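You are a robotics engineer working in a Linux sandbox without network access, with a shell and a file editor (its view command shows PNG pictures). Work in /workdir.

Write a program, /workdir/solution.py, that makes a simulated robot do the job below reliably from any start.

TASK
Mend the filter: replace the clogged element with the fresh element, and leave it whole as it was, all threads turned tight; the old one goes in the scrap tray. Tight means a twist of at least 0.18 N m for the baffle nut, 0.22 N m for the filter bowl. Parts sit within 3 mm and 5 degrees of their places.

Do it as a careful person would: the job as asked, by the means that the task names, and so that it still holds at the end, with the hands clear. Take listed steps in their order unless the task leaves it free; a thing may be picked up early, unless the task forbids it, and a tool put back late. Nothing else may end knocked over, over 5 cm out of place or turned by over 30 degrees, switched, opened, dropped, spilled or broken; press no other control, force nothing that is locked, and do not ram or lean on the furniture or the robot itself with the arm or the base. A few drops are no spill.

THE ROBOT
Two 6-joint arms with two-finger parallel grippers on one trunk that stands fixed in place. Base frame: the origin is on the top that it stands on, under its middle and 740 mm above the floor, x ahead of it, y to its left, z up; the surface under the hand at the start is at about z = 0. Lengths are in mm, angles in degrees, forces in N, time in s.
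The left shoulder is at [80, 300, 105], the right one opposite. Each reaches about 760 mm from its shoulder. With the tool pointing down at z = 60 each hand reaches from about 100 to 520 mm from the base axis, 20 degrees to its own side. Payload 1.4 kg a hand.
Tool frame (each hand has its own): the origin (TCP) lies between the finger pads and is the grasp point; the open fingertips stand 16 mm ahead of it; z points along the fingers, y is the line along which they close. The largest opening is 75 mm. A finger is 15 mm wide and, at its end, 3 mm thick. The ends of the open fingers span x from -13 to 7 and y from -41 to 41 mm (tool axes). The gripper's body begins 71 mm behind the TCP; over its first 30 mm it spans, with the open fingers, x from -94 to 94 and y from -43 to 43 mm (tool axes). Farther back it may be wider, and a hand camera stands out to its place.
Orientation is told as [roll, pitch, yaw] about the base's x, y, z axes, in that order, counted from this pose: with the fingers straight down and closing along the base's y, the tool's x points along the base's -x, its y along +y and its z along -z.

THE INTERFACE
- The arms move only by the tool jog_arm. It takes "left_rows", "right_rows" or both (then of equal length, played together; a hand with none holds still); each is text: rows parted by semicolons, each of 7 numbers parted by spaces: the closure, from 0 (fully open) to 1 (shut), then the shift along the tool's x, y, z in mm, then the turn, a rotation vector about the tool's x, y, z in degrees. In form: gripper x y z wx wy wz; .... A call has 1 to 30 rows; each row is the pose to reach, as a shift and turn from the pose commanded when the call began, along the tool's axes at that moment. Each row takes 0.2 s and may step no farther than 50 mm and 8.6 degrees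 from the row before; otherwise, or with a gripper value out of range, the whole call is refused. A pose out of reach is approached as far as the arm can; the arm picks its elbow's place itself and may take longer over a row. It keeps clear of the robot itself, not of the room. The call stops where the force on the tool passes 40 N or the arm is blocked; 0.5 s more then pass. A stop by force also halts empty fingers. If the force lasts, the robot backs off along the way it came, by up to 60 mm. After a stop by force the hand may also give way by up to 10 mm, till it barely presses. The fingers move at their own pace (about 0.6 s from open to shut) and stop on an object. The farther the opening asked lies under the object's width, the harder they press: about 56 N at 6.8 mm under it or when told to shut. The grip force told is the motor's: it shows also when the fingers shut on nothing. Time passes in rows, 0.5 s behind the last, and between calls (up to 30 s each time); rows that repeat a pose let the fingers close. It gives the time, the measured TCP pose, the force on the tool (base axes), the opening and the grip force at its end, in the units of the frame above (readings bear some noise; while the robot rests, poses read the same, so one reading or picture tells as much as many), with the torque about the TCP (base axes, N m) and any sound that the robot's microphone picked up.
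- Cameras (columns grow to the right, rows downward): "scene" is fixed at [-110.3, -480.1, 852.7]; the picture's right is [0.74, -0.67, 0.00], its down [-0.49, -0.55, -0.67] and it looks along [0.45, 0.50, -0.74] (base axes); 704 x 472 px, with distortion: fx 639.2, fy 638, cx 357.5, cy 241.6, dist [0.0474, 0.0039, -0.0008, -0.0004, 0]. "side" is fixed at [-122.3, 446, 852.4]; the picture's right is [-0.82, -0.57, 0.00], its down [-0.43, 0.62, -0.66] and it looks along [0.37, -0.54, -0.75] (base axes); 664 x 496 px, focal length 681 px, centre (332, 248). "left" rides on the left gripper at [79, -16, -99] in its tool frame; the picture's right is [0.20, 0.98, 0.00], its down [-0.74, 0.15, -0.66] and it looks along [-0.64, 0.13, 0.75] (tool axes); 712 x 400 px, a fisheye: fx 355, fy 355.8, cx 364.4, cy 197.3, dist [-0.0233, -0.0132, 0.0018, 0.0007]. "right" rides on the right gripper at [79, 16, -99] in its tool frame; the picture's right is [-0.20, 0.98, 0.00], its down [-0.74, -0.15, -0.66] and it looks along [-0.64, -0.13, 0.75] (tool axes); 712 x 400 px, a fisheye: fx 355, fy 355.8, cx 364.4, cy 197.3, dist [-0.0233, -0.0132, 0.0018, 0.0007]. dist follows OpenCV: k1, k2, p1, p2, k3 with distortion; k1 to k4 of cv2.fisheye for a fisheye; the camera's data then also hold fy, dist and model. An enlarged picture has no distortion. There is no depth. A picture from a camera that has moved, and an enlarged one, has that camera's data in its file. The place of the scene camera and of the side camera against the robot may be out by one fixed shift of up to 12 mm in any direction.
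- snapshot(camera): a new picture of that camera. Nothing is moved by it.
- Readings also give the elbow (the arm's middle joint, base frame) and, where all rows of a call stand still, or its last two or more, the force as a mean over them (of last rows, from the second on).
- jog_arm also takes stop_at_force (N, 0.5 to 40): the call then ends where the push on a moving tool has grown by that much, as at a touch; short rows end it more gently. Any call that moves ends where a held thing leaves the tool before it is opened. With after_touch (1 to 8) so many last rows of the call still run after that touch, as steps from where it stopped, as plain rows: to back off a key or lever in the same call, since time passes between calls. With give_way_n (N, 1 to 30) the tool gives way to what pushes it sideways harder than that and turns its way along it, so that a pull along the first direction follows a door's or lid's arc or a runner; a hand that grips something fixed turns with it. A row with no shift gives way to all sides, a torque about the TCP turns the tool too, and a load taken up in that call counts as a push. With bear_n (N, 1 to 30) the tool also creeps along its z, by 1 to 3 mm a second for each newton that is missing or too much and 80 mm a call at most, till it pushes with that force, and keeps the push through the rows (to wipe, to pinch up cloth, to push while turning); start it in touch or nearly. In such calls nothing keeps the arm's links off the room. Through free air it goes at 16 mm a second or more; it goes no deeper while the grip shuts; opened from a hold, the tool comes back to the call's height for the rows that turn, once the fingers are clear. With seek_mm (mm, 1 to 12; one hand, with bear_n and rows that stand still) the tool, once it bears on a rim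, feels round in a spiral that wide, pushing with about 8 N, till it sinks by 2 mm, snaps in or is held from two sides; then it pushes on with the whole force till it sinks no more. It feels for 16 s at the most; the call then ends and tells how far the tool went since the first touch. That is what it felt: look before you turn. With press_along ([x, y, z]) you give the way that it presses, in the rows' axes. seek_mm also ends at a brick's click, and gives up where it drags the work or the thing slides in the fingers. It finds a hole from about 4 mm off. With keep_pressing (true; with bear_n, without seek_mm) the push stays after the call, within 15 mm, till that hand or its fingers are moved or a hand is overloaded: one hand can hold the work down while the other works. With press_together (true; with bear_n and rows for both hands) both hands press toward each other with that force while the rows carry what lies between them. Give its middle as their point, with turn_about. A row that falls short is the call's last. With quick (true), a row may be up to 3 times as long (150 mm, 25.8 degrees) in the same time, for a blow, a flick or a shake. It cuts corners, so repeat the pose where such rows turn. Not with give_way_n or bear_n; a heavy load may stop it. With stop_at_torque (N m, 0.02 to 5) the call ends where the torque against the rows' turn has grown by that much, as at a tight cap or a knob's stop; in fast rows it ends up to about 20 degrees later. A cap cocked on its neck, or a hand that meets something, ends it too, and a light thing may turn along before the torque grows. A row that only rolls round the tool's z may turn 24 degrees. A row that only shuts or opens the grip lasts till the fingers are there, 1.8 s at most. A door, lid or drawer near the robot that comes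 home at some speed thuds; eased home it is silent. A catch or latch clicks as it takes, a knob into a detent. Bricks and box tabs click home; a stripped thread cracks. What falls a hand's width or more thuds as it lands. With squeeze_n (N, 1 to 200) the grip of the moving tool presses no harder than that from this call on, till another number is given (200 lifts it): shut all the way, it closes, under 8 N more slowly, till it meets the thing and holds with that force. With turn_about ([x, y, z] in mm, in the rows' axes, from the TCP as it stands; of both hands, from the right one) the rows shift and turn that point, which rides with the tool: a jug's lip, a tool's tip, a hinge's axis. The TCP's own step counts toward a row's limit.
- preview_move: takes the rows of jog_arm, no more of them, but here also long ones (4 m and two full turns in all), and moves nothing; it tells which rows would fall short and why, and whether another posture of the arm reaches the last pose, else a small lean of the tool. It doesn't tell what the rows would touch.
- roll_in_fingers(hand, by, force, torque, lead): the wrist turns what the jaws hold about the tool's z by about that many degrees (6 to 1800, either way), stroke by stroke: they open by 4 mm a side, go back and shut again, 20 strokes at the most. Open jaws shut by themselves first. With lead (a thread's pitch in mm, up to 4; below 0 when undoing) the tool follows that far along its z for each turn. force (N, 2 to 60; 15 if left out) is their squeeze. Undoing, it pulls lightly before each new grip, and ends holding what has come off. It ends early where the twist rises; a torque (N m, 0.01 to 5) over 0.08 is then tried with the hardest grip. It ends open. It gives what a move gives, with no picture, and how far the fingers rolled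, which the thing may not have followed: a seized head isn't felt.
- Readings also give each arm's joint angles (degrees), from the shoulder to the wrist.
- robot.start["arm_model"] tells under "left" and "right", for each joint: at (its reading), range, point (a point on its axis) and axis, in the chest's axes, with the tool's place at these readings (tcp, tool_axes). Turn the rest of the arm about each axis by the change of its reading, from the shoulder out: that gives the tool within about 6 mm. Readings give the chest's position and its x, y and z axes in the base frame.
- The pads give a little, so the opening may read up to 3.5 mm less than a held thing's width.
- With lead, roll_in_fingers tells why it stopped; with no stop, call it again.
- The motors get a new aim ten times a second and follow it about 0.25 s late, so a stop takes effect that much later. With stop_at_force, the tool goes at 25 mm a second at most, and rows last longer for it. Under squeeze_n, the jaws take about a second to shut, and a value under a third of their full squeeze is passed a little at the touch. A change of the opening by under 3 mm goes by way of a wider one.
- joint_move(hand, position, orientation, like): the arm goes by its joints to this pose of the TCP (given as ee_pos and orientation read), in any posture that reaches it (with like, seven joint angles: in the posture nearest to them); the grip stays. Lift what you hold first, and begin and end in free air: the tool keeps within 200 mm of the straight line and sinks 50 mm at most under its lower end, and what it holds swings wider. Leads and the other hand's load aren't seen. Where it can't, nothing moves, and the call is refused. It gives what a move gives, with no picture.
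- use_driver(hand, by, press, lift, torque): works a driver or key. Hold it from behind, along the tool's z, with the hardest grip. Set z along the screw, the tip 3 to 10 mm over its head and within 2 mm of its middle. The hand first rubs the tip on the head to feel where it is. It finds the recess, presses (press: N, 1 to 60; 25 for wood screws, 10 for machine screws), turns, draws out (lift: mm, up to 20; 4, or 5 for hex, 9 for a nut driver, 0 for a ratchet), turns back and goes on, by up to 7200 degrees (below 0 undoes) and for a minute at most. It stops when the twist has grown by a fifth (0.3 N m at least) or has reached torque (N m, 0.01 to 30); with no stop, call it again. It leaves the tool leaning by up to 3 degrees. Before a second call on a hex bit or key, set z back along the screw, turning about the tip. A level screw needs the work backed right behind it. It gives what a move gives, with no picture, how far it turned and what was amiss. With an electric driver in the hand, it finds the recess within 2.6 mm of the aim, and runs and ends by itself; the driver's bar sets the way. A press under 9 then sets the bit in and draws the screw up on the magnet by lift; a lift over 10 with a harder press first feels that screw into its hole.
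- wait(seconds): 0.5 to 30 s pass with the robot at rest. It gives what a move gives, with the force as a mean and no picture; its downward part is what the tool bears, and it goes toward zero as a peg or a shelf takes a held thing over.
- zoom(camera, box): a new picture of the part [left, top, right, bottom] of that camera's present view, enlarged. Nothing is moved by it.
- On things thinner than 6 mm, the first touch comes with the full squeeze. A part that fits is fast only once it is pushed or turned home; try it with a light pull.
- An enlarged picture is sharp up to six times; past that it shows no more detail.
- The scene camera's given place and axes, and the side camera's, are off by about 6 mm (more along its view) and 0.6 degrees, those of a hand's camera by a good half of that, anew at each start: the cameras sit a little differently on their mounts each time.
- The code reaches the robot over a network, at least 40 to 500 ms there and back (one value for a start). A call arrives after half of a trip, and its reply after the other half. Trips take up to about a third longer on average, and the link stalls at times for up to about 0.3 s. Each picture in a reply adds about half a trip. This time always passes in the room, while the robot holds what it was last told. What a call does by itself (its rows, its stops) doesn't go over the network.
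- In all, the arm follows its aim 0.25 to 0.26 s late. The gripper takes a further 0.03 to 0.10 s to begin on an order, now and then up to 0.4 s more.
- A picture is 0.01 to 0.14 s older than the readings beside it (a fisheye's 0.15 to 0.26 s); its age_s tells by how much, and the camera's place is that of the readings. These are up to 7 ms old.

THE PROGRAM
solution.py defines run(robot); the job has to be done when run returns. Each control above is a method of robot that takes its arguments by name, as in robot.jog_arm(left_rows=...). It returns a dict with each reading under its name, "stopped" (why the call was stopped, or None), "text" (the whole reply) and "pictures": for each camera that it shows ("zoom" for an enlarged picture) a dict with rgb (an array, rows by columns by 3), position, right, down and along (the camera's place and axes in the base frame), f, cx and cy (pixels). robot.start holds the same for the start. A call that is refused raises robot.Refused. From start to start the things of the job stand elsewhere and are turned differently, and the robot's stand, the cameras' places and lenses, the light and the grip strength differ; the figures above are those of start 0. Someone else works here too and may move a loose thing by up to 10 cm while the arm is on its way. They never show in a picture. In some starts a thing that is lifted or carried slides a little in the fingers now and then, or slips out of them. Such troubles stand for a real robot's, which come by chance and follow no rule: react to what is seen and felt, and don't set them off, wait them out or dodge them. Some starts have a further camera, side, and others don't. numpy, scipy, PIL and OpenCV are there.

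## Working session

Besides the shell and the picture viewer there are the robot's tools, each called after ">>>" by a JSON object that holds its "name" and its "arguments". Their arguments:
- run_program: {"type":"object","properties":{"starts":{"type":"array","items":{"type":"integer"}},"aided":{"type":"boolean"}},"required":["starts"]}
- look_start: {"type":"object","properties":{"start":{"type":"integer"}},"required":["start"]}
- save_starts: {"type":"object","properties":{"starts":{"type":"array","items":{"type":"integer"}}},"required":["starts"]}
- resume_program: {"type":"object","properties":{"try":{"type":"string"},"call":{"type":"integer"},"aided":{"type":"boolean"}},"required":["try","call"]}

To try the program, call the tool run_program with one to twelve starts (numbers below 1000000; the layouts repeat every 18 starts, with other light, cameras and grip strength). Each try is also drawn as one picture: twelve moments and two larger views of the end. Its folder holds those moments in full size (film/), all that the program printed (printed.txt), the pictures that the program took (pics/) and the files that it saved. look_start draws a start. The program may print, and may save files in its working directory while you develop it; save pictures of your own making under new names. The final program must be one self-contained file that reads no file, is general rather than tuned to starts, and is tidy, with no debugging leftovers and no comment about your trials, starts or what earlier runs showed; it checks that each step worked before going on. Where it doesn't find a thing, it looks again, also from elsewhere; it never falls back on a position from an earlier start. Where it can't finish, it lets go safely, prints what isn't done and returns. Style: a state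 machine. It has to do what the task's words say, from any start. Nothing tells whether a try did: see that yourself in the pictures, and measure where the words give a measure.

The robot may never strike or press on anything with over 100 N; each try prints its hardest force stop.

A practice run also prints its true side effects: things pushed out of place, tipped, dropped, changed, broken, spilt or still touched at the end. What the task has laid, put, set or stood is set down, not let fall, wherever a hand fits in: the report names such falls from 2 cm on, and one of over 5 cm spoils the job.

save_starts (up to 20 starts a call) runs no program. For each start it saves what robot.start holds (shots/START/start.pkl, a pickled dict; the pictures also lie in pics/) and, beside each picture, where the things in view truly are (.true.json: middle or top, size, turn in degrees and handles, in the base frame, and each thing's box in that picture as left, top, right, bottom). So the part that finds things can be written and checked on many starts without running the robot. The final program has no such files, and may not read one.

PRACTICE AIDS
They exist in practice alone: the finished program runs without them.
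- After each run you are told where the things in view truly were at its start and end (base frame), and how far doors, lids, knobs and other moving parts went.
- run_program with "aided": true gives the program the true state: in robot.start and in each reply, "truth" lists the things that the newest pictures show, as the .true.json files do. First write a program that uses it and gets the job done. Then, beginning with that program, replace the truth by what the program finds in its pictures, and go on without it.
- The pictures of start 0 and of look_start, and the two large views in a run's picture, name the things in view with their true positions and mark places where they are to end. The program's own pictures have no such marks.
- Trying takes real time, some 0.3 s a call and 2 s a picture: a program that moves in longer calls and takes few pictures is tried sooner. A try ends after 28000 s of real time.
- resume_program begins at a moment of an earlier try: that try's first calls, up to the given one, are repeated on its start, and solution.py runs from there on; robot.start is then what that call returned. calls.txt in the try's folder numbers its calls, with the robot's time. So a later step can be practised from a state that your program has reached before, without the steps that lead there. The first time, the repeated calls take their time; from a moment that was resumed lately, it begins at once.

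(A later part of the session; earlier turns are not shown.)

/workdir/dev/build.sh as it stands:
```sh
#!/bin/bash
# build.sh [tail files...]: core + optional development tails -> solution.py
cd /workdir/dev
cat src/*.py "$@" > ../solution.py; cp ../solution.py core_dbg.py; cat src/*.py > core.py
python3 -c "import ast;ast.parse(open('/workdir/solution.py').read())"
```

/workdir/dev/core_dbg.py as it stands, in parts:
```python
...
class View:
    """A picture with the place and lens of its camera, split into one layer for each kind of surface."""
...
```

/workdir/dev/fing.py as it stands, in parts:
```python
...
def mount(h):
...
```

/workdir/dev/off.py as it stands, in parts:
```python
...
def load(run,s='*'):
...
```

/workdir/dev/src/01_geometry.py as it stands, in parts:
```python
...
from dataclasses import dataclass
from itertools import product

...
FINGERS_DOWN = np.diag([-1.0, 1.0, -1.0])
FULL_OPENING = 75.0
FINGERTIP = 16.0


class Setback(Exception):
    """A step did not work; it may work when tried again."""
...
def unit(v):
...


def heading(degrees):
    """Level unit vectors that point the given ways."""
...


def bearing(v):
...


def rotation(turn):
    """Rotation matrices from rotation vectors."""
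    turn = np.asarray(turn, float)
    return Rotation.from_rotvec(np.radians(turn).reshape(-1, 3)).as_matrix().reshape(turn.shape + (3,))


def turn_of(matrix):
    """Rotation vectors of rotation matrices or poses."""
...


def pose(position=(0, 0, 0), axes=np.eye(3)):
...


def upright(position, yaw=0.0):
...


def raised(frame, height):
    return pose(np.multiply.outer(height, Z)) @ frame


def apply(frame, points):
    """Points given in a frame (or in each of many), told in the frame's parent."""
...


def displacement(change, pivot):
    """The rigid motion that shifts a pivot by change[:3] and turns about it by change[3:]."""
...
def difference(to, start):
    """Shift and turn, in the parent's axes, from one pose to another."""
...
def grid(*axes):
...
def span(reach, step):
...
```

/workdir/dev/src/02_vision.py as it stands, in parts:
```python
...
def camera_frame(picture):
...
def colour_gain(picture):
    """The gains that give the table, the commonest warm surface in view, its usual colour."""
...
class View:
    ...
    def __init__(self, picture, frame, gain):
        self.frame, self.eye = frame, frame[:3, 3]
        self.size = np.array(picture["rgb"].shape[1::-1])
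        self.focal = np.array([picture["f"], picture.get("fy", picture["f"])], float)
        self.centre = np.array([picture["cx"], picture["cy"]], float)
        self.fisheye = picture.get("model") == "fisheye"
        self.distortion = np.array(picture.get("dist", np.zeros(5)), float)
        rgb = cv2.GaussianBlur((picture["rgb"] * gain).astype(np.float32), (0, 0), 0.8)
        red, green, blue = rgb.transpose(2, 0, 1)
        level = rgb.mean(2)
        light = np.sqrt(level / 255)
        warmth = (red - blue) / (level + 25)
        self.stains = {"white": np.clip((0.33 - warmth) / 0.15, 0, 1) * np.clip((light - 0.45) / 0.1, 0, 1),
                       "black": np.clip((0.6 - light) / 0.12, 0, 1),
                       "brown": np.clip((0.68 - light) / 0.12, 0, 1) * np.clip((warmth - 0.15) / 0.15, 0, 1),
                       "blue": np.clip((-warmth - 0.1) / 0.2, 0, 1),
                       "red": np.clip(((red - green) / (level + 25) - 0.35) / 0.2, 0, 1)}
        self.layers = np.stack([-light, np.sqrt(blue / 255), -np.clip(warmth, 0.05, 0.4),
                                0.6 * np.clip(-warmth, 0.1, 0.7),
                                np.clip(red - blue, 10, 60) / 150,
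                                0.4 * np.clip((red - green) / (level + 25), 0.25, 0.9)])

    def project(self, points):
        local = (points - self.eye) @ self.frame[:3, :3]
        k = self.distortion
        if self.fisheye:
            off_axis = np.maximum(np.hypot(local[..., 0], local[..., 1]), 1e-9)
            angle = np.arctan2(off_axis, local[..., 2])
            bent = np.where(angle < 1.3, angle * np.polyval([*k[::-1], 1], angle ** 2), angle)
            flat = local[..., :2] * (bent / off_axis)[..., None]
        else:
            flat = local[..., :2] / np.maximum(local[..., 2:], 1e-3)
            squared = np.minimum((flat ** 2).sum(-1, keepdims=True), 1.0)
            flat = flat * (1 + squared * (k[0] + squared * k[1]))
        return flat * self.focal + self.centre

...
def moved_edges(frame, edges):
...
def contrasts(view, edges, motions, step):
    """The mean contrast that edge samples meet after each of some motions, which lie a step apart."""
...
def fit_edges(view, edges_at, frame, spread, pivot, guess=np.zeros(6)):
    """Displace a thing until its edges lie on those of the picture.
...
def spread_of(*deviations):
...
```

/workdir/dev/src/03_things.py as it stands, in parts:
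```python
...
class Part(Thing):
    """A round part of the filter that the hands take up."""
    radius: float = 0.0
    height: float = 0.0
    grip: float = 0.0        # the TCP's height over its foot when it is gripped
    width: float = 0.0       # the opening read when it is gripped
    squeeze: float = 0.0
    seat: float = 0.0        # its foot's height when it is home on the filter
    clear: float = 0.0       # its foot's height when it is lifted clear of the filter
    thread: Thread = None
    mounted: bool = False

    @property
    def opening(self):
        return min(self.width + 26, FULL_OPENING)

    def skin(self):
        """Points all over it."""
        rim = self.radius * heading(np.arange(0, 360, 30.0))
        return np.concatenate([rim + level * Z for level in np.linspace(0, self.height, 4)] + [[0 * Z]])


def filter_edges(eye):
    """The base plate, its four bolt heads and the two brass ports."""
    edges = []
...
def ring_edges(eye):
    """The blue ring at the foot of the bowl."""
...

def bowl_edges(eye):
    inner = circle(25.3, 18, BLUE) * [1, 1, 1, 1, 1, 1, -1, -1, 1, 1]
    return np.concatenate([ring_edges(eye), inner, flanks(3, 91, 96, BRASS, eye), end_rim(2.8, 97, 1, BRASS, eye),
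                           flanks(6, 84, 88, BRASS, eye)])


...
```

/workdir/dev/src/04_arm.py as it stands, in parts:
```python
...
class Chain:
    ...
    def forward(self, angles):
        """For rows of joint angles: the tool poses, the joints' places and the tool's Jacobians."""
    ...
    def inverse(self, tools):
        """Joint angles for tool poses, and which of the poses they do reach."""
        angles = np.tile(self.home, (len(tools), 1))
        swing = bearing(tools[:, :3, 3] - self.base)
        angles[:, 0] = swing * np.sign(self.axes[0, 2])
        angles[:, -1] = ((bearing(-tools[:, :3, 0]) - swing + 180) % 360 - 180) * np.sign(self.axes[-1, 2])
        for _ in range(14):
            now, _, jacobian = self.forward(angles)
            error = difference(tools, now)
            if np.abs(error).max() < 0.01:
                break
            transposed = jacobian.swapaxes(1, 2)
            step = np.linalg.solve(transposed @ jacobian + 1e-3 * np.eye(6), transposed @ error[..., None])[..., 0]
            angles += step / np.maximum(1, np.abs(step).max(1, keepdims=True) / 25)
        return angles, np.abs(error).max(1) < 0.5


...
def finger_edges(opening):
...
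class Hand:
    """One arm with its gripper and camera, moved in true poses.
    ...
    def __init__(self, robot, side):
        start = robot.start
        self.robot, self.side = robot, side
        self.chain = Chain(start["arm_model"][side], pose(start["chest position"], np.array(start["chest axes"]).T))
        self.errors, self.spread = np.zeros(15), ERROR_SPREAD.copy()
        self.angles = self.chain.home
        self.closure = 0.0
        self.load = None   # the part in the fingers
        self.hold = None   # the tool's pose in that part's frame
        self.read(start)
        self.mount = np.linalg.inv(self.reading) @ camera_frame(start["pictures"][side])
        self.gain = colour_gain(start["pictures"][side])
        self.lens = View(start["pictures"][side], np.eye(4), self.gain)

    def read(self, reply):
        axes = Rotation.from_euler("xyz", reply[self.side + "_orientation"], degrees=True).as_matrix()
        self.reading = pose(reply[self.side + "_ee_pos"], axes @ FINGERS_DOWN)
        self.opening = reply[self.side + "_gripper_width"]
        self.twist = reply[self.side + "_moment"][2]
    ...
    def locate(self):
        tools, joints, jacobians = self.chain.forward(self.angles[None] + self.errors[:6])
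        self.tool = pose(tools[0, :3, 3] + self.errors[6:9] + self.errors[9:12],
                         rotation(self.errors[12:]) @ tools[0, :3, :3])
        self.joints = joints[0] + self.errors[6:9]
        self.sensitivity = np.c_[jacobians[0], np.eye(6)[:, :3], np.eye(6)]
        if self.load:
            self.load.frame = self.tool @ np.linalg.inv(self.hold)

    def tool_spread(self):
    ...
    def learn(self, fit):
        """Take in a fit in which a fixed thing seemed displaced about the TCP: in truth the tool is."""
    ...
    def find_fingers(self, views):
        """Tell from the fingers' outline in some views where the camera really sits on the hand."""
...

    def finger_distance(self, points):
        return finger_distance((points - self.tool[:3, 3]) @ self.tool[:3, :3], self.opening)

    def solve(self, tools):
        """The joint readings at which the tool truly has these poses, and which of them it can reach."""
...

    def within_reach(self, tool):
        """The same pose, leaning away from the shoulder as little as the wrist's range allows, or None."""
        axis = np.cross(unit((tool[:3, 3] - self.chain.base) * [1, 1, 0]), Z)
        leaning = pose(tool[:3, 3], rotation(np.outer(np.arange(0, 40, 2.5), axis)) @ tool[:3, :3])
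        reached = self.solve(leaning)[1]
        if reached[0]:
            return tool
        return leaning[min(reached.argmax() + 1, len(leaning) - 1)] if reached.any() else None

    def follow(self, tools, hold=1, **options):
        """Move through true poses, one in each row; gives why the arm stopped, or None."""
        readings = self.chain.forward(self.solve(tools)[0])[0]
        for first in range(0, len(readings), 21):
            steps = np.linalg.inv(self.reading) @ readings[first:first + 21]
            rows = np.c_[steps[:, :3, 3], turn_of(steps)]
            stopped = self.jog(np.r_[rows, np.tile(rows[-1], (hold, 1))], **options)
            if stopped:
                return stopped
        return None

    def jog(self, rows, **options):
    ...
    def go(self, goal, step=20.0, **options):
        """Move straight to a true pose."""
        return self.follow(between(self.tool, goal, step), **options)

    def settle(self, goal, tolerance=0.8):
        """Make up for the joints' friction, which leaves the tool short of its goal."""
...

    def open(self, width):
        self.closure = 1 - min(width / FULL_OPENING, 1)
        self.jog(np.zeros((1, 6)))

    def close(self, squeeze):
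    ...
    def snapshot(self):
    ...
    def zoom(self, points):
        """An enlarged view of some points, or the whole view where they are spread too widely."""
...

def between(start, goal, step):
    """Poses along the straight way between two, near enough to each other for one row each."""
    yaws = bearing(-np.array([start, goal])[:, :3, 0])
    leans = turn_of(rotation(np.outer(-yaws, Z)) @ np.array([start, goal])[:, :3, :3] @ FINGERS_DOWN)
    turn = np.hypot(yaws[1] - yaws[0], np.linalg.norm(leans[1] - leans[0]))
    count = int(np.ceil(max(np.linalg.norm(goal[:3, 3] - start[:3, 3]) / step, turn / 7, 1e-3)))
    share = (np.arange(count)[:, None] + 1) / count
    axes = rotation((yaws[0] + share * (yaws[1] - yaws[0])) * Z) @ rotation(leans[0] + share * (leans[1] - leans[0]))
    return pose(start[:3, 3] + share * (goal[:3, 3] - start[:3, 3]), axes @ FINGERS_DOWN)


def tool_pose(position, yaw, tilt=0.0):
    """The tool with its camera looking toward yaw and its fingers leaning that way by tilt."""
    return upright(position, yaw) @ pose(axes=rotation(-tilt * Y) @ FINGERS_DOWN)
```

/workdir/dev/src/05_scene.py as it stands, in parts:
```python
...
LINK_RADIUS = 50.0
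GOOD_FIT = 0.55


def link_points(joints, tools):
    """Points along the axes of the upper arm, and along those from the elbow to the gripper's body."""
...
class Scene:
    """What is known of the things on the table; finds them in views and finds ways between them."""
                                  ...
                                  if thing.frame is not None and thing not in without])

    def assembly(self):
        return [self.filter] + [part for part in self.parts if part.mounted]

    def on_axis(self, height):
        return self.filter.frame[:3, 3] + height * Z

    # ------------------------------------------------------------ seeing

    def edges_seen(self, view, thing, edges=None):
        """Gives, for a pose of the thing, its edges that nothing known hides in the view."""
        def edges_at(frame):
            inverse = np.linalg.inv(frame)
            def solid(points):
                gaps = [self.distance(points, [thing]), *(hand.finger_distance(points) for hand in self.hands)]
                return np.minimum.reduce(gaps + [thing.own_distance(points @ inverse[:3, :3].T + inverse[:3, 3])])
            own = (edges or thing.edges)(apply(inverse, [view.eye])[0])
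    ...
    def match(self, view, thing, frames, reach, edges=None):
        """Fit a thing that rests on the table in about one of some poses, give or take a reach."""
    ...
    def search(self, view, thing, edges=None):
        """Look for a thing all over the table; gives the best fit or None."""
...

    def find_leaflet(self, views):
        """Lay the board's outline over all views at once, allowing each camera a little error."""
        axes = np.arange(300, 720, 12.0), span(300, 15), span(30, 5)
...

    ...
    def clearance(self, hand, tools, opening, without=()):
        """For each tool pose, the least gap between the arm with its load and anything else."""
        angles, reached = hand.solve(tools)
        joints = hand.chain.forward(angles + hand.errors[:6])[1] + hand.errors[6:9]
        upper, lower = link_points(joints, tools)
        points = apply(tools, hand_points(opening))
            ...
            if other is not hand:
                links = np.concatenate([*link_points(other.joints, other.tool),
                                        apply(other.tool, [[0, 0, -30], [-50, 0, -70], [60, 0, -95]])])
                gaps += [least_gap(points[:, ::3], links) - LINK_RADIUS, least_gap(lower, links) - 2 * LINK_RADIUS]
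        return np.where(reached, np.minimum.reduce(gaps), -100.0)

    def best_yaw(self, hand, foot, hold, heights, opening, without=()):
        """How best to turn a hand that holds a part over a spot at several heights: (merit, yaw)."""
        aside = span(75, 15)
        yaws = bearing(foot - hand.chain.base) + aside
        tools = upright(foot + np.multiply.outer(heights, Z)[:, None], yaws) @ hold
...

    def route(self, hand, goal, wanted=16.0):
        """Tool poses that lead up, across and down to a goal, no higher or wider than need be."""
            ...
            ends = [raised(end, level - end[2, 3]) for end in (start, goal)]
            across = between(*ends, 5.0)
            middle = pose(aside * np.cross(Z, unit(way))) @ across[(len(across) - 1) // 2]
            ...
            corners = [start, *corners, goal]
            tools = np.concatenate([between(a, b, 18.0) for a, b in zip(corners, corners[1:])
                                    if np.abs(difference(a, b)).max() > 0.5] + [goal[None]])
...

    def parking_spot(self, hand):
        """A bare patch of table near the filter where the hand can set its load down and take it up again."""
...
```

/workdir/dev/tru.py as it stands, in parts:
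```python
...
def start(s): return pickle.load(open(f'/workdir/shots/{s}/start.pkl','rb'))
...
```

View /workdir/pics/a.png

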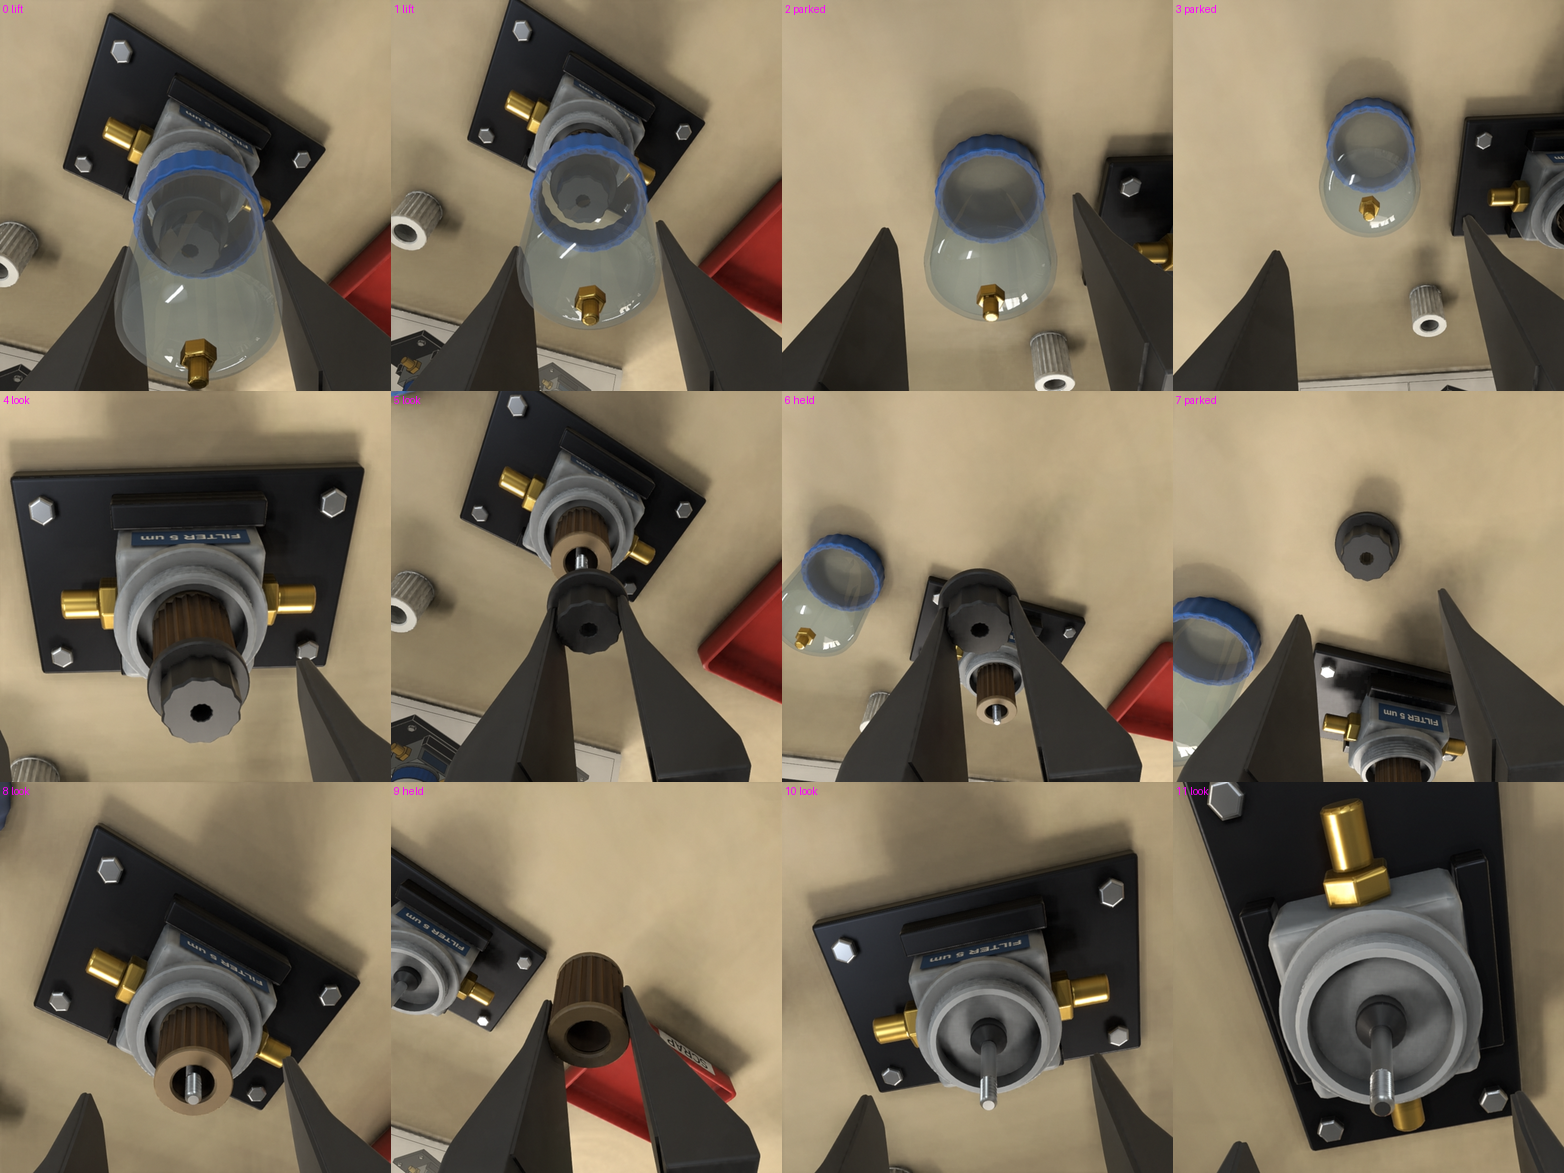

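```bash
cd /workdir/dev; python3 - <<'E'
import re
def sub(f,a,b,n=1):
    s=open(f).read(); assert a in s,(f,a); open(f,'w').write(s.replace(a,b,n))
g='src/01_geometry.py'
sub(g,"from itertools import product","from enum import Enum\nfrom itertools import product")
sub(g,'''def rotation(turn):''','''def wrapped(degrees):
    return (degrees + 180) % 360 - 180


def rotation(turn):''')
sub(g,'''def raised(frame, height):''','''def tool_pose(position, yaw, tilt=0.0):
    """The tool with its camera looking toward yaw and its fingers leaning that way by tilt."""
    return upright(position, yaw) @ pose(axes=rotation(-tilt * Y) @ FINGERS_DOWN)


def yaw_of(tool):
    return bearing(tool[..., :3, 1]) - 90


def raised(frame, height):''')
t='src/03_things.py'
sub(t,'''    mounted: bool = False

''','''    mounted: bool = False
    backed_off: float = 0.0  # how far it is turned back from its seat

''')
sub(t,'''    def skin(self):''','''    @property
    def level(self):
        """Its foot's height on the filter."""
        if not self.thread:
            return self.seat
        return self.seat + np.clip(self.backed_off / 360 * self.thread.pitch, 0, self.thread.length)

    def hold(self, tilt):
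        """The tool's pose in its frame when fingers that lean by tilt grip it."""
        return tool_pose((self.grip - PAD) * Z, 0.0, tilt) @ pose(-PAD * Z)

    def skin(self):''')
sub(g,"FINGERTIP = 16.0\n","FINGERTIP = 16.0\nPAD = 10.0  # how far ahead of the TCP the pads bear\n")
a='src/04_arm.py'
s=open(a).read()
s=s[:s.index("\n\ndef between(")]+"\n\n"
open(a,'w').write(s)
sub(a,"angles[:, -1] = ((bearing(-tools[:, :3, 0]) - swing + 180) % 360 - 180) * np.sign(self.axes[-1, 2])","angles[:, -1] = wrapped(yaw_of(tools) - swing) * np.sign(self.axes[-1, 2])")
sub(a,'''        self.lens = View(start["pictures"][side], np.eye(4), self.gain)
''','''        self.lens = View(start["pictures"][side], np.eye(4), self.gain)
        inward = -np.sign(self.chain.base[1])
        self.rest = tool_pose(self.chain.base + 190 * heading(-45 * inward) + 160 * Z, -45 * inward)
        self.lookouts = [tool_pose(self.chain.base + 190 * heading(5 * inward) + 160 * Z, yaw * inward)
                         for yaw in (100, 60, 15)]
''')
sub(a,'''    def within_reach(self, tool):
        """The same pose, leaning away from the shoulder as little as the wrist's range allows, or None."""
        axis = np.cross(unit((tool[:3, 3] - self.chain.base) * [1, 1, 0]), Z)
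        leaning = pose(tool[:3, 3], rotation(np.outer(np.arange(0, 40, 2.5), axis)) @ tool[:3, :3])
''','''    def azimuth(self, point):
        return bearing(point - self.chain.base)

    def within_reach(self, tool):
        """The same pose, leaning away from the shoulder as little as the wrist's range allows, or None."""
        pivot = (tool @ np.linalg.inv(self.hold) if self.load else tool)[:3, 3]
        turns = np.outer(np.arange(0, 40, 2.5), np.cross(heading(self.azimuth(pivot)), Z))
        leaning = displacement(np.c_[0 * turns, turns], pivot) @ tool
''')
sub(a,'''    def follow(self, tools, hold=1, **options):
        """Move through true poses, one in each row; gives why the arm stopped, or None."""
''','''    def between(self, start, goal, step):
        """Poses along the straight way between two, near enough to each other for one row each."""
        ends = np.array([start, goal])
        swings = self.azimuth(ends[:, :3, 3])
        yaws = swings + wrapped(yaw_of(ends) - swings)
        leans = turn_of(rotation(np.outer(-yaws, Z)) @ ends[:, :3, :3] @ FINGERS_DOWN)
        turn = np.hypot(yaws[1] - yaws[0], np.linalg.norm(leans[1] - leans[0]))
        count = int(np.ceil(max(np.linalg.norm(goal[:3, 3] - start[:3, 3]) / step, turn / 7.7, 1e-3)))
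        share = (np.arange(count)[:, None] + 1) / count
        axes = rotation((yaws[0] + share * (yaws[1] - yaws[0])) * Z) @ rotation(leans[0] + share * (leans[1] - leans[0]))
        return pose(start[:3, 3] + share * (goal[:3, 3] - start[:3, 3]), axes @ FINGERS_DOWN)

    def follow(self, tools, hold=1, **options):
        """Move through true poses, one in each row; gives why the arm stopped, or None."""
''')
sub(a,"range(0, len(readings), 21)","range(0, len(readings), 22)")
sub(a,"readings[first:first + 21]","readings[first:first + 22]")
sub(a,"self.follow(between(self.tool, goal, step), **options)","self.follow(self.between(self.tool, goal, step), **options)")
sub(a,'''    def open(self, width):''','''    def bear(self, force):
        """The options for a move in which the tool keeps pushing straight down."""
        return {"bear_n": force, "press_along": [round(float(v), 3) for v in -self.tool[2, :3]]}

    def open(self, width):''')
sub(a,'''        self.closure = 1 - min(width / FULL_OPENING, 1)
''','''        self.closure, self.load = 1 - min(width / FULL_OPENING, 1), None
''')
c='src/05_scene.py'
sub(c,"across = between(*ends, 5.0)","across = hand.between(*ends, 5.0)")
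sub(c,"[between(a, b, 18.0)","[hand.between(a, b, 18.0)")
sub(c,'''                links = np.concatenate([*link_points(other.joints, other.tool),
                                        apply(other.tool, [[0, 0, -30], [-50, 0, -70], [60, 0, -95]])])
''','''                links = np.concatenate([*link_points(other.joints_at(other.rest[None])[0][0], other.rest),
                                        apply(other.rest, [[0, 0, -30], [-50, 0, -70], [60, 0, -95]])])
''')
sub(c,'''        angles, reached = hand.solve(tools)
        joints = hand.chain.forward(angles + hand.errors[:6])[1] + hand.errors[6:9]
''','''        joints, reached = hand.joints_at(tools)
''')
sub(a,'''    def azimuth(self, point):''','''    def joints_at(self, tools):
        angles, reached = self.solve(tools)
        return self.chain.forward(angles + self.errors[:6])[1] + self.errors[6:9], reached

    def azimuth(self, point):''')
sub(a,'''        tools, joints, jacobians = self.chain.forward(self.angles[None] + self.errors[:6])''','''        tools, _, jacobians = self.chain.forward(self.angles[None] + self.errors[:6])''')
sub(a,'''        self.joints = joints[0] + self.errors[6:9]
''','')
sub(c,"gaps between the arm","gaps between the arm") if False else None
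E
python3 - <<'E'
import sys; sys.path.insert(0,'/workdir/dev')
from tru import start
d=start(0); import pprint
for k in('left','right'): print(k,d['arm_model'][k]['range'],d['arm_model'][k]['point'],d['arm_model'][k]['tcp'])
E
```

```text
left [[-148.0, 173.0], [-88.0, 118.0], [0.0, 0.0], [2.0, 175.0], [-88.0, 88.0], [2.0, 178.0], [-118.0, 118.0]] [[60.0, 300.0, -40.9], [80.0, 299.8, 0.0], [80.0, 299.8, 0.0], [194.3, 299.0, 238.0], [446.4, 297.3, 247.4], [484.4, 297.1, 172.6], [444.1, 297.2, 138.1]] [397.4, 296.4, 8.1]
right [[-148.0, 173.0], [-88.0, 118.0], [0.0, 0.0], [2.0, 175.0], [-88.0, 88.0], [2.0, 178.0], [-118.0, 118.0]] [[60.0, -300.0, -40.9], [80.0, -299.8, 0.0], [80.0, -299.8, 0.0], [198.2, -299.1, 236.1], [449.8, -297.5, 253.9], [486.8, -297.3, 178.6], [446.1, -297.3, 144.7]] [397.6, -296.3, 15.3]
```

```bash
cd /workdir/dev; python3 - <<'E'
def sub(f,a,b,n=1):
    s=open(f).read(); assert a in s,(f,a); open(f,'w').write(s.replace(a,b,n))
v='src/02_vision.py'
sub(v,"        self.frame, self.eye = frame, frame[:3, 3]\n","        self.frame = frame\n")
sub(v,"    def project(self, points):","    @property\n    def eye(self):\n        return self.frame[:3, 3]\n\n    def project(self, points):")
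t='src/03_things.py'
sub(t,'''def bowl_edges(eye):''','''def whole_filter_edges(eye):
    return np.concatenate([filter_edges(eye), moved_edges(pose(50 * Z), ring_edges(eye))])


def bowl_edges(eye):''')
c='src/05_scene.py'
sub(c,'''    def find_leaflet(self, views):''','''    def correct(self, hand, view, edges=None):
        """Teach a hand its errors from its view of the filter; tells whether the filter was seen."""
        spread, tcp = hand.tool_spread(), hand.tool[:3, 3]
        doubt = np.sqrt(spread.diagonal())
        reach = 3 * np.hypot(doubt[:2].max(), np.radians(doubt[3:].max()) * np.linalg.norm(tcp - self.on_axis(0)))
        frames = self.filter.frame @ upright(0 * Z, span(6 if reach > 30 else 0, 6))
        rough = self.match(view, self.filter, frames, np.clip(reach, 7, 54), edges)
        if not rough:
            return False
        guess = difference(rough.frame @ np.linalg.inv(self.filter.frame) @ hand.tool, hand.tool)
        fit = fit_edges(view, self.edges_seen(view, self.filter, edges), self.filter.frame, spread, tcp, guess)
        if fit.quality < GOOD_FIT:
            return False
        hand.learn(fit)
        view.frame = hand.tool @ hand.mount
        return True

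    def gauge(self, hand):
        """See how far a hand's load has slid in the fingers; tells whether it was seen."""
        part, axes = hand.load, hand.tool[:3, :3]
        view = hand.zoom(apply(raised(part.frame, np.array([5, -20])), 1.2 * part.skin()).reshape(-1, 3))
        edges_at = self.edges_seen(view, part)
        slides = pose(grid(span(6, 1), [0], np.arange(-4, 32.0)) @ axes.T)
        start = slides[contrasts(view, edges_at(part.frame), slides, 1.0).argmax()] @ part.frame
        both = np.kron(np.eye(2), axes)
        fit = fit_edges(view, edges_at, start, both @ spread_of(1.5, 0.7, 2, 1, 2.5, 0.1) @ both.T,
                        apply(hand.tool, [PAD * Z])[0])
        if fit.quality > GOOD_FIT:
            hand.take(part, fit.frame)
        return fit.quality > GOOD_FIT

    def find_leaflet(self, views):''')
sub(c,'''    def route(self, hand, goal, wanted=16.0):''','''    def stroke(self, hand, part, hold):
        """The yaws between which a hand can turn a part on the filter; at the higher one it can lift it off."""
        yaws = hand.azimuth(self.on_axis(0)) + span(80, 8)
        heights = np.array([part.seat, part.seat + part.thread.length + 4, part.clear])
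        tools = upright(self.on_axis(heights[:, None, None]), yaws) @ hold
        free = self.clearance(hand, tools.reshape(-1, 4, 4), part.opening, self.assembly()).reshape(3, -1) > 6
        best, first = (yaws[0], yaws[0]), 0
        for last, (low, high, lifted) in enumerate(free.T):
            if not (low and high):
                first = last + 1
            elif lifted and yaws[last] - yaws[first] > best[1] - best[0]:
                best = yaws[first], yaws[last]
        return best

    def route(self, hand, goal, wanted=16.0):''')
sub(c,"        aside = span(75, 15)\n        yaws = bearing(foot - hand.chain.base) + aside","        aside = span(90, 15)\n        yaws = hand.azimuth(foot) + aside")
a='src/04_arm.py'
sub(a,'''    def finger_distance(self, points):
''','''    def take(self, part, frame):
        """Note that the fingers hold a part that has this pose."""
        hold = np.linalg.inv(frame) @ self.tool
        self.load, self.hold = part, upright(0 * Z, -yaw_of(hold)) @ hold
        self.locate()

    def finger_distance(self, points):
''')
E
cat > src/06_job.py <<'E'
# ---------------------------------------------------------------- the job

class State(Enum):
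    SURVEY = "find the filter, the scrap tray and the fresh element"
    REMOVE_BOWL = "take the filter bowl off"
    REMOVE_NUT = "take the baffle nut off"
    SCRAP_CLOGGED = "put the clogged element in the scrap tray"
    FIT_FRESH = "put the fresh element in"
    FIT_NUT = "screw the baffle nut on tight"
    FIT_BOWL = "screw the filter bowl on tight"
    DONE = "nothing"


ATTEMPTS = 5
FIRM_SQUEEZE = 50.0
GUARD_FORCE = 20.0
TILTS = (0, 7, 14, 21, 28, 35, -10, -20)
FILTER_BOX = grid([-52, 52], [-78, 78], [0, 20])


class Job:
    """The state machine. A state that meets a setback is entered again and goes on from where things stand."""

    def __init__(self, robot):
        self.robot = robot
        self.hands = [Hand(robot, side) for side in ("right", "left")]
        self.scene = Scene(self.hands)
        self.states = {State.SURVEY: self.survey, State.REMOVE_BOWL: self.remove_bowl,
                       State.REMOVE_NUT: self.remove_nut, State.SCRAP_CLOGGED: self.scrap_clogged,
                       State.FIT_FRESH: self.fit_fresh, State.FIT_NUT: self.fit_nut, State.FIT_BOWL: self.fit_bowl}

    def run(self):
        state, setbacks = State.SURVEY, dict.fromkeys(State, 0)
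        while state is not State.DONE and setbacks[state] < ATTEMPTS:
            try:
                if setbacks[state]:
                    self.recover()
                state = self.states[state]()
            except (Setback, self.robot.Refused) as setback:
                setbacks[state] += 1
                print(f"Setback in '{state.value}': {setback}")
        self.withdraw()
        left = [s.value for s in list(State)[list(State).index(state):-1]]
        print("Not done: " + "; ".join(left) if left else "The filter is mended.")

    # ------------------------------------------------------------ the states

    def survey(self):
        scene = self.scene
        if scene.leaflet.frame is None:
            scene.find_leaflet([View(picture, camera_frame(picture), colour_gain(picture))
                                for picture in self.robot.start["pictures"].values()])
        for hand in self.hands:
            self.travel(hand, hand.rest, 50)
        for hand in self.hands:
            self.look_round(hand)
            self.calibrate(hand)
        for thing in (scene.tray, scene.fresh):
            if thing.frame is None:
                self.find(thing)
        return State.REMOVE_BOWL

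    def remove_bowl(self):
        self.set_aside(self.scene.bowl)
        return State.REMOVE_NUT

    def remove_nut(self):
        self.set_aside(self.scene.nut)
        return State.SCRAP_CLOGGED

    def scrap_clogged(self):
        scene, part = self.scene, self.scene.clogged
        floor = scene.tray.frame[:3, 3] * [1, 1, 0] + 4 * Z
        hand = self.holder(part) or self.fetch(part, floor)
        for _ in range(3):
            floor = scene.tray.frame[:3, 3] * [1, 1, 0] + 4 * Z
            spot = upright(floor, scene.best_yaw(hand, floor, hand.hold, [0, 60], part.opening)[1])
            self.travel(hand, raised(spot, 60) @ hand.hold)
            if self.look_at(hand, scene.tray):
                self.set_down(hand, upright(scene.tray.frame[:3, 3] * [1, 1, 0] + 4 * Z, bearing(spot[:3, 0])))
                return State.FIT_FRESH
        raise Setback("the scrap tray keeps moving")

    def fit_fresh(self):
        scene, part = self.scene, self.scene.fresh
        hand = self.holder(part) or self.fetch(part, scene.on_axis(part.seat))
        yaw = scene.best_yaw(hand, scene.on_axis(part.seat), hand.hold, [0, part.clear - part.seat], part.opening,
                             scene.assembly())[1]
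        self.put_on(hand, yaw)
        self.let_go(hand)
        return State.FIT_NUT

    def fit_nut(self):
        self.screw_on(self.scene.nut)
        return State.FIT_BOWL

    def fit_bowl(self):
        self.screw_on(self.scene.bowl)
        return State.DONE

    def recover(self):
        for hand in self.hands:
            if hand.closure > 0.9 and (not hand.load or hand.load.mounted):
                self.let_go(hand)

    def withdraw(self):
        for hand in self.hands:
            try:
                if hand.load and not hand.load.mounted:
                    self.park(hand)
            except (Setback, self.robot.Refused) as setback:
                print(f"The {hand.side} hand could not set its load down: {setback}")
            try:
                self.recover()
                self.travel(hand, hand.rest, 30)
            except (Setback, self.robot.Refused) as setback:
                print(f"The {hand.side} hand could not withdraw: {setback}")

    # ------------------------------------------------------------ moving

    def holder(self, part):
        return next((hand for hand in self.hands if hand.load is part), None)

    def check(self, hand, stopped):
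        """Raise a setback if a move was stopped or the load has left the fingers."""
        part = hand.load
        if part and hand.opening < part.width / 2:
            hand.load = None
            if not part.mounted:
                part.frame = None
            raise Setback(f"the {part.name} has slipped out of the fingers")
        if stopped:
            raise Setback(f"the {hand.side} hand was stopped: {stopped}")

    def travel(self, hand, goal, wanted=16.0):
        if np.abs(difference(goal, hand.tool)).max() > 3:
            self.check(hand, hand.follow(self.scene.route(hand, goal, wanted)))

    def use(self, hand):
        """Send the other hand out of the way."""
        for other in self.hands:
            if other is not hand and np.abs(difference(other.rest, other.tool)).max() > 30:
                self.travel(other, other.rest, 30)

    def lift(self, hand, height):
        goal = hand.within_reach(raised(hand.tool, height))
        if goal is None:
            raise Setback(f"the {hand.side} hand cannot rise")
        self.check(hand, hand.go(goal, 10))

    # ------------------------------------------------------------ looking

    def look_round(self, hand):
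        """From a hand's lookouts, find its fingers, its errors and the things on the table."""
        scene = self.scene
        self.use(hand)
        views = []
        for lookout in hand.lookouts[::-1]:
            self.travel(hand, lookout, 40)
            views.append(hand.zoom(apply(hand.tool, finger_edges(hand.opening)[:, :3] * 1.1)))
        if not hand.find_fingers(views):
            raise Setback(f"the {hand.side} camera does not show the fingers")
        for lookout in hand.lookouts:
            self.travel(hand, lookout, 40)
            view = hand.snapshot()
            if scene.filter.frame is None:
                fit = scene.search(view, scene.filter, whole_filter_edges)
                if not fit:
                    continue
                scene.filter.frame = upright(fit.frame[:3, 3] * [1, 1, 0], bearing(fit.frame[:3, 0]))
                for part in scene.assembly()[1:]:
                    scene.mount(part)
            scene.correct(hand, view, whole_filter_edges)
            for thing in (scene.tray, scene.fresh):
                if thing.frame is None:
                    scene.spot(view, thing)

    def calibrate(self, hand):
        """Look at the filter closely and from several sides."""
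        scene = self.scene
        if scene.filter.frame is None:
            raise Setback("the filter is not to be seen")
        seen = 0
        for back, aside in ((130, 0), (85, -50), (85, 50)):
            azimuth = hand.azimuth(scene.on_axis(0))
            viewpoint = hand.within_reach(tool_pose(scene.on_axis(150) - back * heading(azimuth + aside / 2),
                                                    azimuth + aside))
            if viewpoint is not None and scene.clearance(hand, viewpoint[None], FULL_OPENING)[0] > 20:
                self.travel(hand, viewpoint, 30)
                seen += self.take_bearings(hand, whole_filter_edges)
        if not seen:
            raise Setback(f"the {hand.side} hand does not see the filter")

    def take_bearings(self, hand, edges=None):
        margin = 1 + np.sqrt(hand.tool_spread().diagonal()[:2].max()) / 15
        return self.scene.correct(hand, hand.zoom(apply(self.scene.filter.frame, FILTER_BOX * margin)), edges)

    def look_at(self, hand, thing):
        """Look for a thing where it should be; tells whether it still is there, and finds it if not."""
        scene, before = self.scene, thing.frame
        size = 1.5 * thing.blob.radius + 20
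        view = hand.zoom(apply(before, grid([-size, size], [-size, size], [0, getattr(thing, "height", 25)])))
        fit = scene.match(view, thing, [before], 18)
        if fit:
            thing.frame = upright(fit.frame[:3, 3], bearing(fit.frame[:3, 0]))
            return True
        thing.frame = None
        if not scene.spot(hand.snapshot(), thing):
            self.find(thing)
        return False

    def find(self, thing):
        """Search the table for a thing from each lookout in turn."""
        for hand in self.hands:
            if not any(other.load for other in self.hands if other is not hand):
                self.use(hand)
                for lookout in hand.lookouts:
                    self.travel(hand, lookout, 30)
                    if self.scene.spot(hand.snapshot(), thing):
                        return
        raise Setback(f"the {thing.name} is not to be seen")

    # ------------------------------------------------------------ taking and placing

    def choose_grip(self, part, *feet):
        """The hand and the hold with the most room to take a part up or put it down at all these spots."""
        scene, options = self.scene, []
        for hand, tilt in product(self.hands, TILTS):
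            hold, merits = part.hold(tilt), []
            for foot in feet:
                on_filter = np.linalg.norm(foot - scene.on_axis(part.seat)) < 15
                if on_filter and part.thread:
                    low, high = scene.stroke(hand, part, hold)
                    merits.append((high - low) / 10 - 2 - max(abs(tilt) - 14, 0))
                else:
                    heights = [0, part.clear - part.seat if on_filter else 45]
                    without = scene.assembly() if on_filter else []
                    merits.append(scene.best_yaw(hand, foot, hold, heights, part.opening, [part, *without])[0])
            reach = np.mean([np.linalg.norm(foot - hand.chain.base) for foot in feet])
            options.append((min(*merits, 14) - 0.1 * abs(tilt) - 0.01 * reach, min(merits), hand, hold))
        _, merit, hand, hold = max(options, key=lambda option: option[0])
        if merit < 0:
            raise Setback(f"no hand can get at the {part.name}")
        return hand, hold

    def reach_for(self, hand, part, grasp):
        """Bring the open fingers over a part."""
        self.use(hand)
        hand.open(part.opening)
        hover = hand.within_reach(raised(grasp, max(part.height - part.grip + FINGERTIP + 14, 45)))
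        if hover is None:
            raise Setback(f"the {part.name} is out of reach")
        self.travel(hand, hover)

    def grip(self, hand, part, grasp, squeeze):
        """Shut the fingers on a part that they are over or round."""
        hand.settle(grasp)
        hand.close(squeeze)
        if abs(hand.opening - part.width) > 3.5:
            raise Setback(f"the grip on the {part.name} is {hand.opening:.0f} mm wide")
        centred = hand.tool[:3, 1] * ((hand.tool - part.frame)[:3, 3] @ hand.tool[:3, 1])
        hand.take(part, part.frame if part.mounted else pose(centred) @ part.frame)

    def descend_on(self, hand, part, grasp):
        above = raised(grasp, part.height - part.grip + FINGERTIP + 5)
        self.check(hand, hand.go(hand.within_reach(above), 10))
        self.check(hand, hand.go(grasp, 10, stop_at_force=GUARD_FORCE))

    def grip_mounted(self, hand, part, hold, yaw):
        self.scene.mount(part)
        grasp = upright(part.frame[:3, 3], yaw) @ hold
        self.reach_for(hand, part, grasp)
        if not self.take_bearings(hand):
            raise Setback(f"the {hand.side} hand does not see the filter")
        self.descend_on(hand, part, grasp)
        self.take_bearings(hand)
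        self.grip(hand, part, grasp, part.squeeze)

    def fetch(self, part, destination):
        """Take a part up, with a grip that also serves at its destination; gives the hand."""
        scene = self.scene
        if part.mounted:
            foot = scene.on_axis(part.seat)
            hand, hold = self.choose_grip(part, foot, destination)
            yaw = scene.best_yaw(hand, foot, hold, [0, part.clear - part.seat], part.opening, scene.assembly())[1]
            self.grip_mounted(hand, part, hold, yaw)
            self.lift_off(hand)
            return hand
        if part.frame is None:
            self.find(part)
        for _ in range(4):
            foot = part.frame[:3, 3]
            hand, hold = self.choose_grip(part, foot, destination)
            yaw = scene.best_yaw(hand, foot, hold, [0, 45], part.opening, [part])[1]
            self.reach_for(hand, part, upright(foot, yaw) @ hold)
            if self.look_at(hand, part):
                grasp = upright(part.frame[:3, 3], yaw) @ hold
                self.descend_on(hand, part, grasp)
                self.grip(hand, part, grasp, part.squeeze)
                self.lift(hand, 40)
                scene.gauge(hand)
                return hand
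        raise Setback(f"the {part.name} keeps moving")

    def lift_off(self, hand):
        """Lift a loose part clear of the filter."""
        part = hand.load
        part.mounted = False
        for _ in range(3):
            if part.frame[2, 3] > part.clear - 3:
                return
            self.lift(hand, part.clear - part.frame[2, 3] + 1)
            self.scene.gauge(hand)

    def lower(self, hand, frame):
        """Bring the load down until it rests at about a pose."""
        part = hand.load
        near = raised(frame, 4) @ hand.hold
        self.check(hand, hand.go(near, 8, stop_at_force=GUARD_FORCE))
        hand.settle(near)
        self.check(hand, hand.jog(np.zeros((10, 6)), **hand.bear(4)))
        return part.frame[2, 3] - frame[2, 3]

    def let_go(self, hand):
        """Open the fingers and draw them up clear of what they held."""
        part = hand.load
        hand.open(part.opening if part else FULL_OPENING)
        if part and part.mounted:
            self.scene.mount(part)
        self.lift(hand, max(part.height - part.grip + FINGERTIP + 12, 45) if part else 45)

    def set_down(self, hand, spot):
        part = hand.load
        self.travel(hand, raised(spot, 35) @ hand.hold)
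        self.scene.gauge(hand)
        if self.lower(hand, spot) > 7:
            self.lift(hand, 40)
            raise Setback(f"something lies under the {part.name}")
        self.let_go(hand)
        part.frame = spot
        self.look_at(hand, part)

    def park(self, hand):
        self.set_down(hand, self.scene.parking_spot(hand))

    def put_on(self, hand, yaw):
        """Bring the load down over the stem until it rests on its seat or on its thread."""
        scene, part = self.scene, hand.load
        above = upright(scene.on_axis(part.clear), yaw)
        self.travel(hand, hand.within_reach(above @ hand.hold))
        self.take_bearings(hand)
        scene.gauge(hand)
        hand.settle(hand.within_reach(above @ hand.hold))
        if part.thread:
            part.backed_off = 360 * part.thread.length / part.thread.pitch
        if self.lower(hand, upright(scene.on_axis(part.level), yaw)) > 7:
            self.lift_off(hand)
            raise Setback(f"the {part.name} does not go down on the filter")
        part.mounted = True

    # ------------------------------------------------------------ threads

    def turn(self, hand, yaw, **options):
        """Turn the gripped part along its thread until the tool has a yaw; gives why it stopped, or None."""
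        part, start = hand.load, yaw_of(hand.tool)
        angle = wrapped(yaw - start)
        turns = np.linspace(0, angle, int(np.ceil(abs(angle) / 7.9)) + 1)[1:]
        rises = np.outer(turns / 360 * part.thread.pitch, Z)
        stopped = hand.follow(displacement(np.c_[rises, np.outer(turns, Z)], part.frame[:3, 3]) @ hand.tool, **options)
        part.backed_off += wrapped(yaw_of(hand.tool) - start)
        self.check(hand, None)
        return stopped

    def regrip(self, hand, hold, yaw, squeeze, look):
        """Let go of a part on the filter, swing round it and grip it again."""
        part = hand.load
        hand.open(part.opening)
        self.scene.mount(part)
        start = yaw_of(hand.tool)
        angle = wrapped(yaw - start)
        grasps = upright(part.frame[:3, 3], start + np.linspace(0, angle, int(abs(angle) / 7.7) + 2)[1:]) @ hold
        self.check(hand, hand.follow(grasps))
        if look:
            self.take_bearings(hand)
        self.grip(hand, part, grasps[-1], squeeze)

    def comes_up(self, hand, pull=12):
        """Pull lightly at the gripped part; tells whether it follows."""
        before = hand.tool[2, 3]
        self.check(hand, hand.go(raised(hand.tool, pull), 5, hold=2))
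        if hand.tool[2, 3] - before > 3.5:
            return True
        self.check(hand, hand.go(raised(hand.tool, -pull), 10))
        return False

    def set_aside(self, part):
        hand = self.holder(part) or (self.unscrew(part) if part.mounted else None)
        if hand:
            self.park(hand)
        elif part.frame is None:
            self.find(part)

    def unscrew(self, part):
        """Turn a part back stroke by stroke until it comes off; gives the hand."""
        hand, hold = self.choose_grip(part, self.scene.on_axis(part.seat))
        low, high = self.scene.stroke(hand, part, hold)
        whole = 360 * part.thread.length / part.thread.pitch
        self.grip_mounted(hand, part, hold, low)
        for count in range(1, int(2 * whole / (high - low))):
            self.check(hand, self.turn(hand, high))
            if part.backed_off > 0.85 * whole and self.comes_up(hand):
                self.lift_off(hand)
                return hand
            self.regrip(hand, hold, low, part.squeeze, count % 5 == 0)
        raise Setback(f"the {part.name} does not come off")

    def screw_on(self, part):
        """Set a part on its thread, run it down stroke by stroke and tighten it."""
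        scene = self.scene
        seat, whole = scene.on_axis(part.seat), 360 * part.thread.length / part.thread.pitch
        if part.mounted:
            hand, hold = self.choose_grip(part, seat)
            low, high = scene.stroke(hand, part, hold)
            self.grip_mounted(hand, part, hold, high)
        else:
            hand = self.holder(part) or self.fetch(part, seat)
            low, high = scene.stroke(hand, part, hand.hold)
            self.put_on(hand, high)
        if part.backed_off > whole - 90:
            self.check(hand, self.turn(hand, low, **hand.bear(4)))
            if self.comes_up(hand, 15):
                self.lift_off(hand)
                raise Setback(f"the thread of the {part.name} has not caught")
        hold = part.hold(self.tilt_of(hand))
        low, high = scene.stroke(hand, part, hold)
        for count in range(int(2 * whole / (high - low))):
            self.regrip(hand, hold, high, part.squeeze, count % 5 == 0)
            if self.turn(hand, low, stop_at_torque=0.1) and self.tighten(hand, hold, (low + high) / 2 + 40):
                part.backed_off = 0.0
                self.let_go(hand)
                return
        raise Setback(f"the {part.name} does not come tight")

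    def tilt_of(self, hand):
        return np.degrees(np.arcsin(hand.hold[0, 2]))

    def tighten(self, hand, hold, yaw):
        """Turn a seated part on in small steps; tells whether the twist has grown enough."""
        part = hand.load
        self.regrip(hand, hold, yaw, FIRM_SQUEEZE, False)
        twists = []
        for _ in range(16):
            self.check(hand, self.turn(hand, yaw_of(hand.tool) - 4, hold=3))
            twists.append(hand.twist)
            if len(twists) > 2 and np.mean(twists[-2:]) - twists[0] > part.thread.torque:
                return True
        return False


def run(robot):
    Job(robot).run()
E
python3 - <<'E'
def sub(f,a,b,n=1):
    s=open(f).read(); assert a in s,(f,a); open(f,'w').write(s.replace(a,b,n))
c='/workdir/dev/src/05_scene.py'
sub(c,'''    # ------------------------------------------------------------ seeing
''','''    def mount(self, part):
        part.mounted, part.frame = True, upright(self.on_axis(part.level))

    # ------------------------------------------------------------ seeing
''')
sub(c,'''    def correct(self, hand, view, edges=None):''','''    def spot(self, view, thing):
        """Take a thing's place from a view; tells whether the view shows it."""
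        fit = self.search(view, thing)
        if fit and fit.quality > SURE_FIT:
            thing.frame = upright(fit.frame[:3, 3] * [1, 1, 0], bearing(fit.frame[:3, 0]))
            return True
        return False

    def correct(self, hand, view, edges=None):''')
sub(c,"GOOD_FIT = 0.55\n","GOOD_FIT = 0.55\nSURE_FIT = 0.7\n")
E
./build.sh; cat /workdir/runs/019_start1/log.txt | tail -75 | cut -c1-170 | awk 'NR%2==1'
```

```text
56 stroke t 556.5 p [  0.1   1.8 115.3] lean [0.5 1.3] yaw 98 F [-0.3, 0.5, 1.3] M [0.05, -0.13, -0.07] w 24.2 23.5 q4 77 q6 -52 stopped in row 4 (right hand): the torque
STATE {'F': [280.0, -110.0, 0.0], 'CR': [0.0426, -0.05697, 0.00653], 'Ct': [-278.35, 118.76, -10.71], 'Rm': [-0.51448, -0.63147, 1.69337], 'tm': [81.36, 18.44, -102.74]} 
   truth [('baffle nu', [0.0, 0.0, 99.0], -139.0, 0)]
   truth [('baffle nu', [0.0, 0.0, 99.0], -141.0, 0)]
   truth [('baffle nu', [0.0, 0.0, 99.0], -144.0, 0)]
   truth [('baffle nu', [0.0, 0.0, 99.0], -146.0, 0)]
   truth [('baffle nu', [0.0, 0.0, 99.0], -149.0, 0)]
   truth [('baffle nu', [0.0, 0.0, 99.0], -152.0, 0)]
   truth [('baffle nu', [0.0, 0.0, 99.0], -155.0, 0)]
   truth [('baffle nu', [0.0, 0.0, 99.0], -157.0, 0)]
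   truth [('baffle nu', [0.0, 0.0, 99.0], -160.0, 0)]
   truth [('baffle nu', [0.0, 0.0, 99.0], -162.0, 0)]
   truth [('baffle nu', [0.0, 0.0, 99.0], -165.0, 0)]
   truth [('baffle nu', [0.0, 0.0, 99.0], -167.0, 0)]
   truth [('baffle nu', [0.0, 0.0, 99.0], -170.0, 0)]
   truth [('baffle nu', [0.0, 0.0, 99.0], -172.0, 0)]
   truth [('baffle nu', [0.0, 0.0, 99.0], -174.0, 0)]
   truth [('baffle nu', [0.0, 0.0, 99.0], -177.0, 0)]
   truth [('baffle nu', [0.0, 0.0, 99.0], -177.0, 0)]
   truth [('baffle nu', [0.0, 0.0, 99.0], -177.0, 0)]
   truth [('baffle nu', [0.0, 0.0, 99.0], -178.0, 0)]
   truth [('baffle nu', [0.0, 0.0, 99.0], -178.0, 0)]
   truth [('baffle nu', [0.0, 0.0, 99.0], -178.0, 0)]
   truth [('baffle nu', [0.0, 0.0, 99.0], -178.0, 0)]
   truth [('baffle nu', [0.0, 0.0, 99.0], -178.0, 0)]
   truth [('baffle nu', [0.0, 0.0, 99.0], -178.0, 0)]
   truth [('baffle nu', [0.0, 0.0, 99.0], -178.0, 0)]
   truth [('baffle nu', [0.0, 0.0, 99.0], -178.0, 0)]
   truth [('baffle nu', [0.0, 0.0, 99.0], -178.0, 0)]
   truth [('baffle nu', [0.0, 0.0, 99.0], -178.0, 0)]
   truth [('baffle nu', [0.0, 0.0, 99.0], -179.0, 0)]
   truth [('baffle nu', [0.0, 0.0, 99.0], 180.0, 0)]
   truth [('baffle nu', [0.0, 0.0, 99.0], 179.0, 0)]
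   truth [('baffle nu', [0.0, 0.0, 99.0], 179.0, 0)]
   truth [('baffle nu', [0.0, 0.0, 99.0], 178.0, 0)]
   truth [('baffle nu', [0.0, 0.0, 99.0], 178.0, 0)]
   truth [('baffle nu', [0.0, 0.0, 99.0], 178.0, 0)]
   truth [('baffle nu', [0.0, 0.0, 99.0], 178.0, 0)]
```

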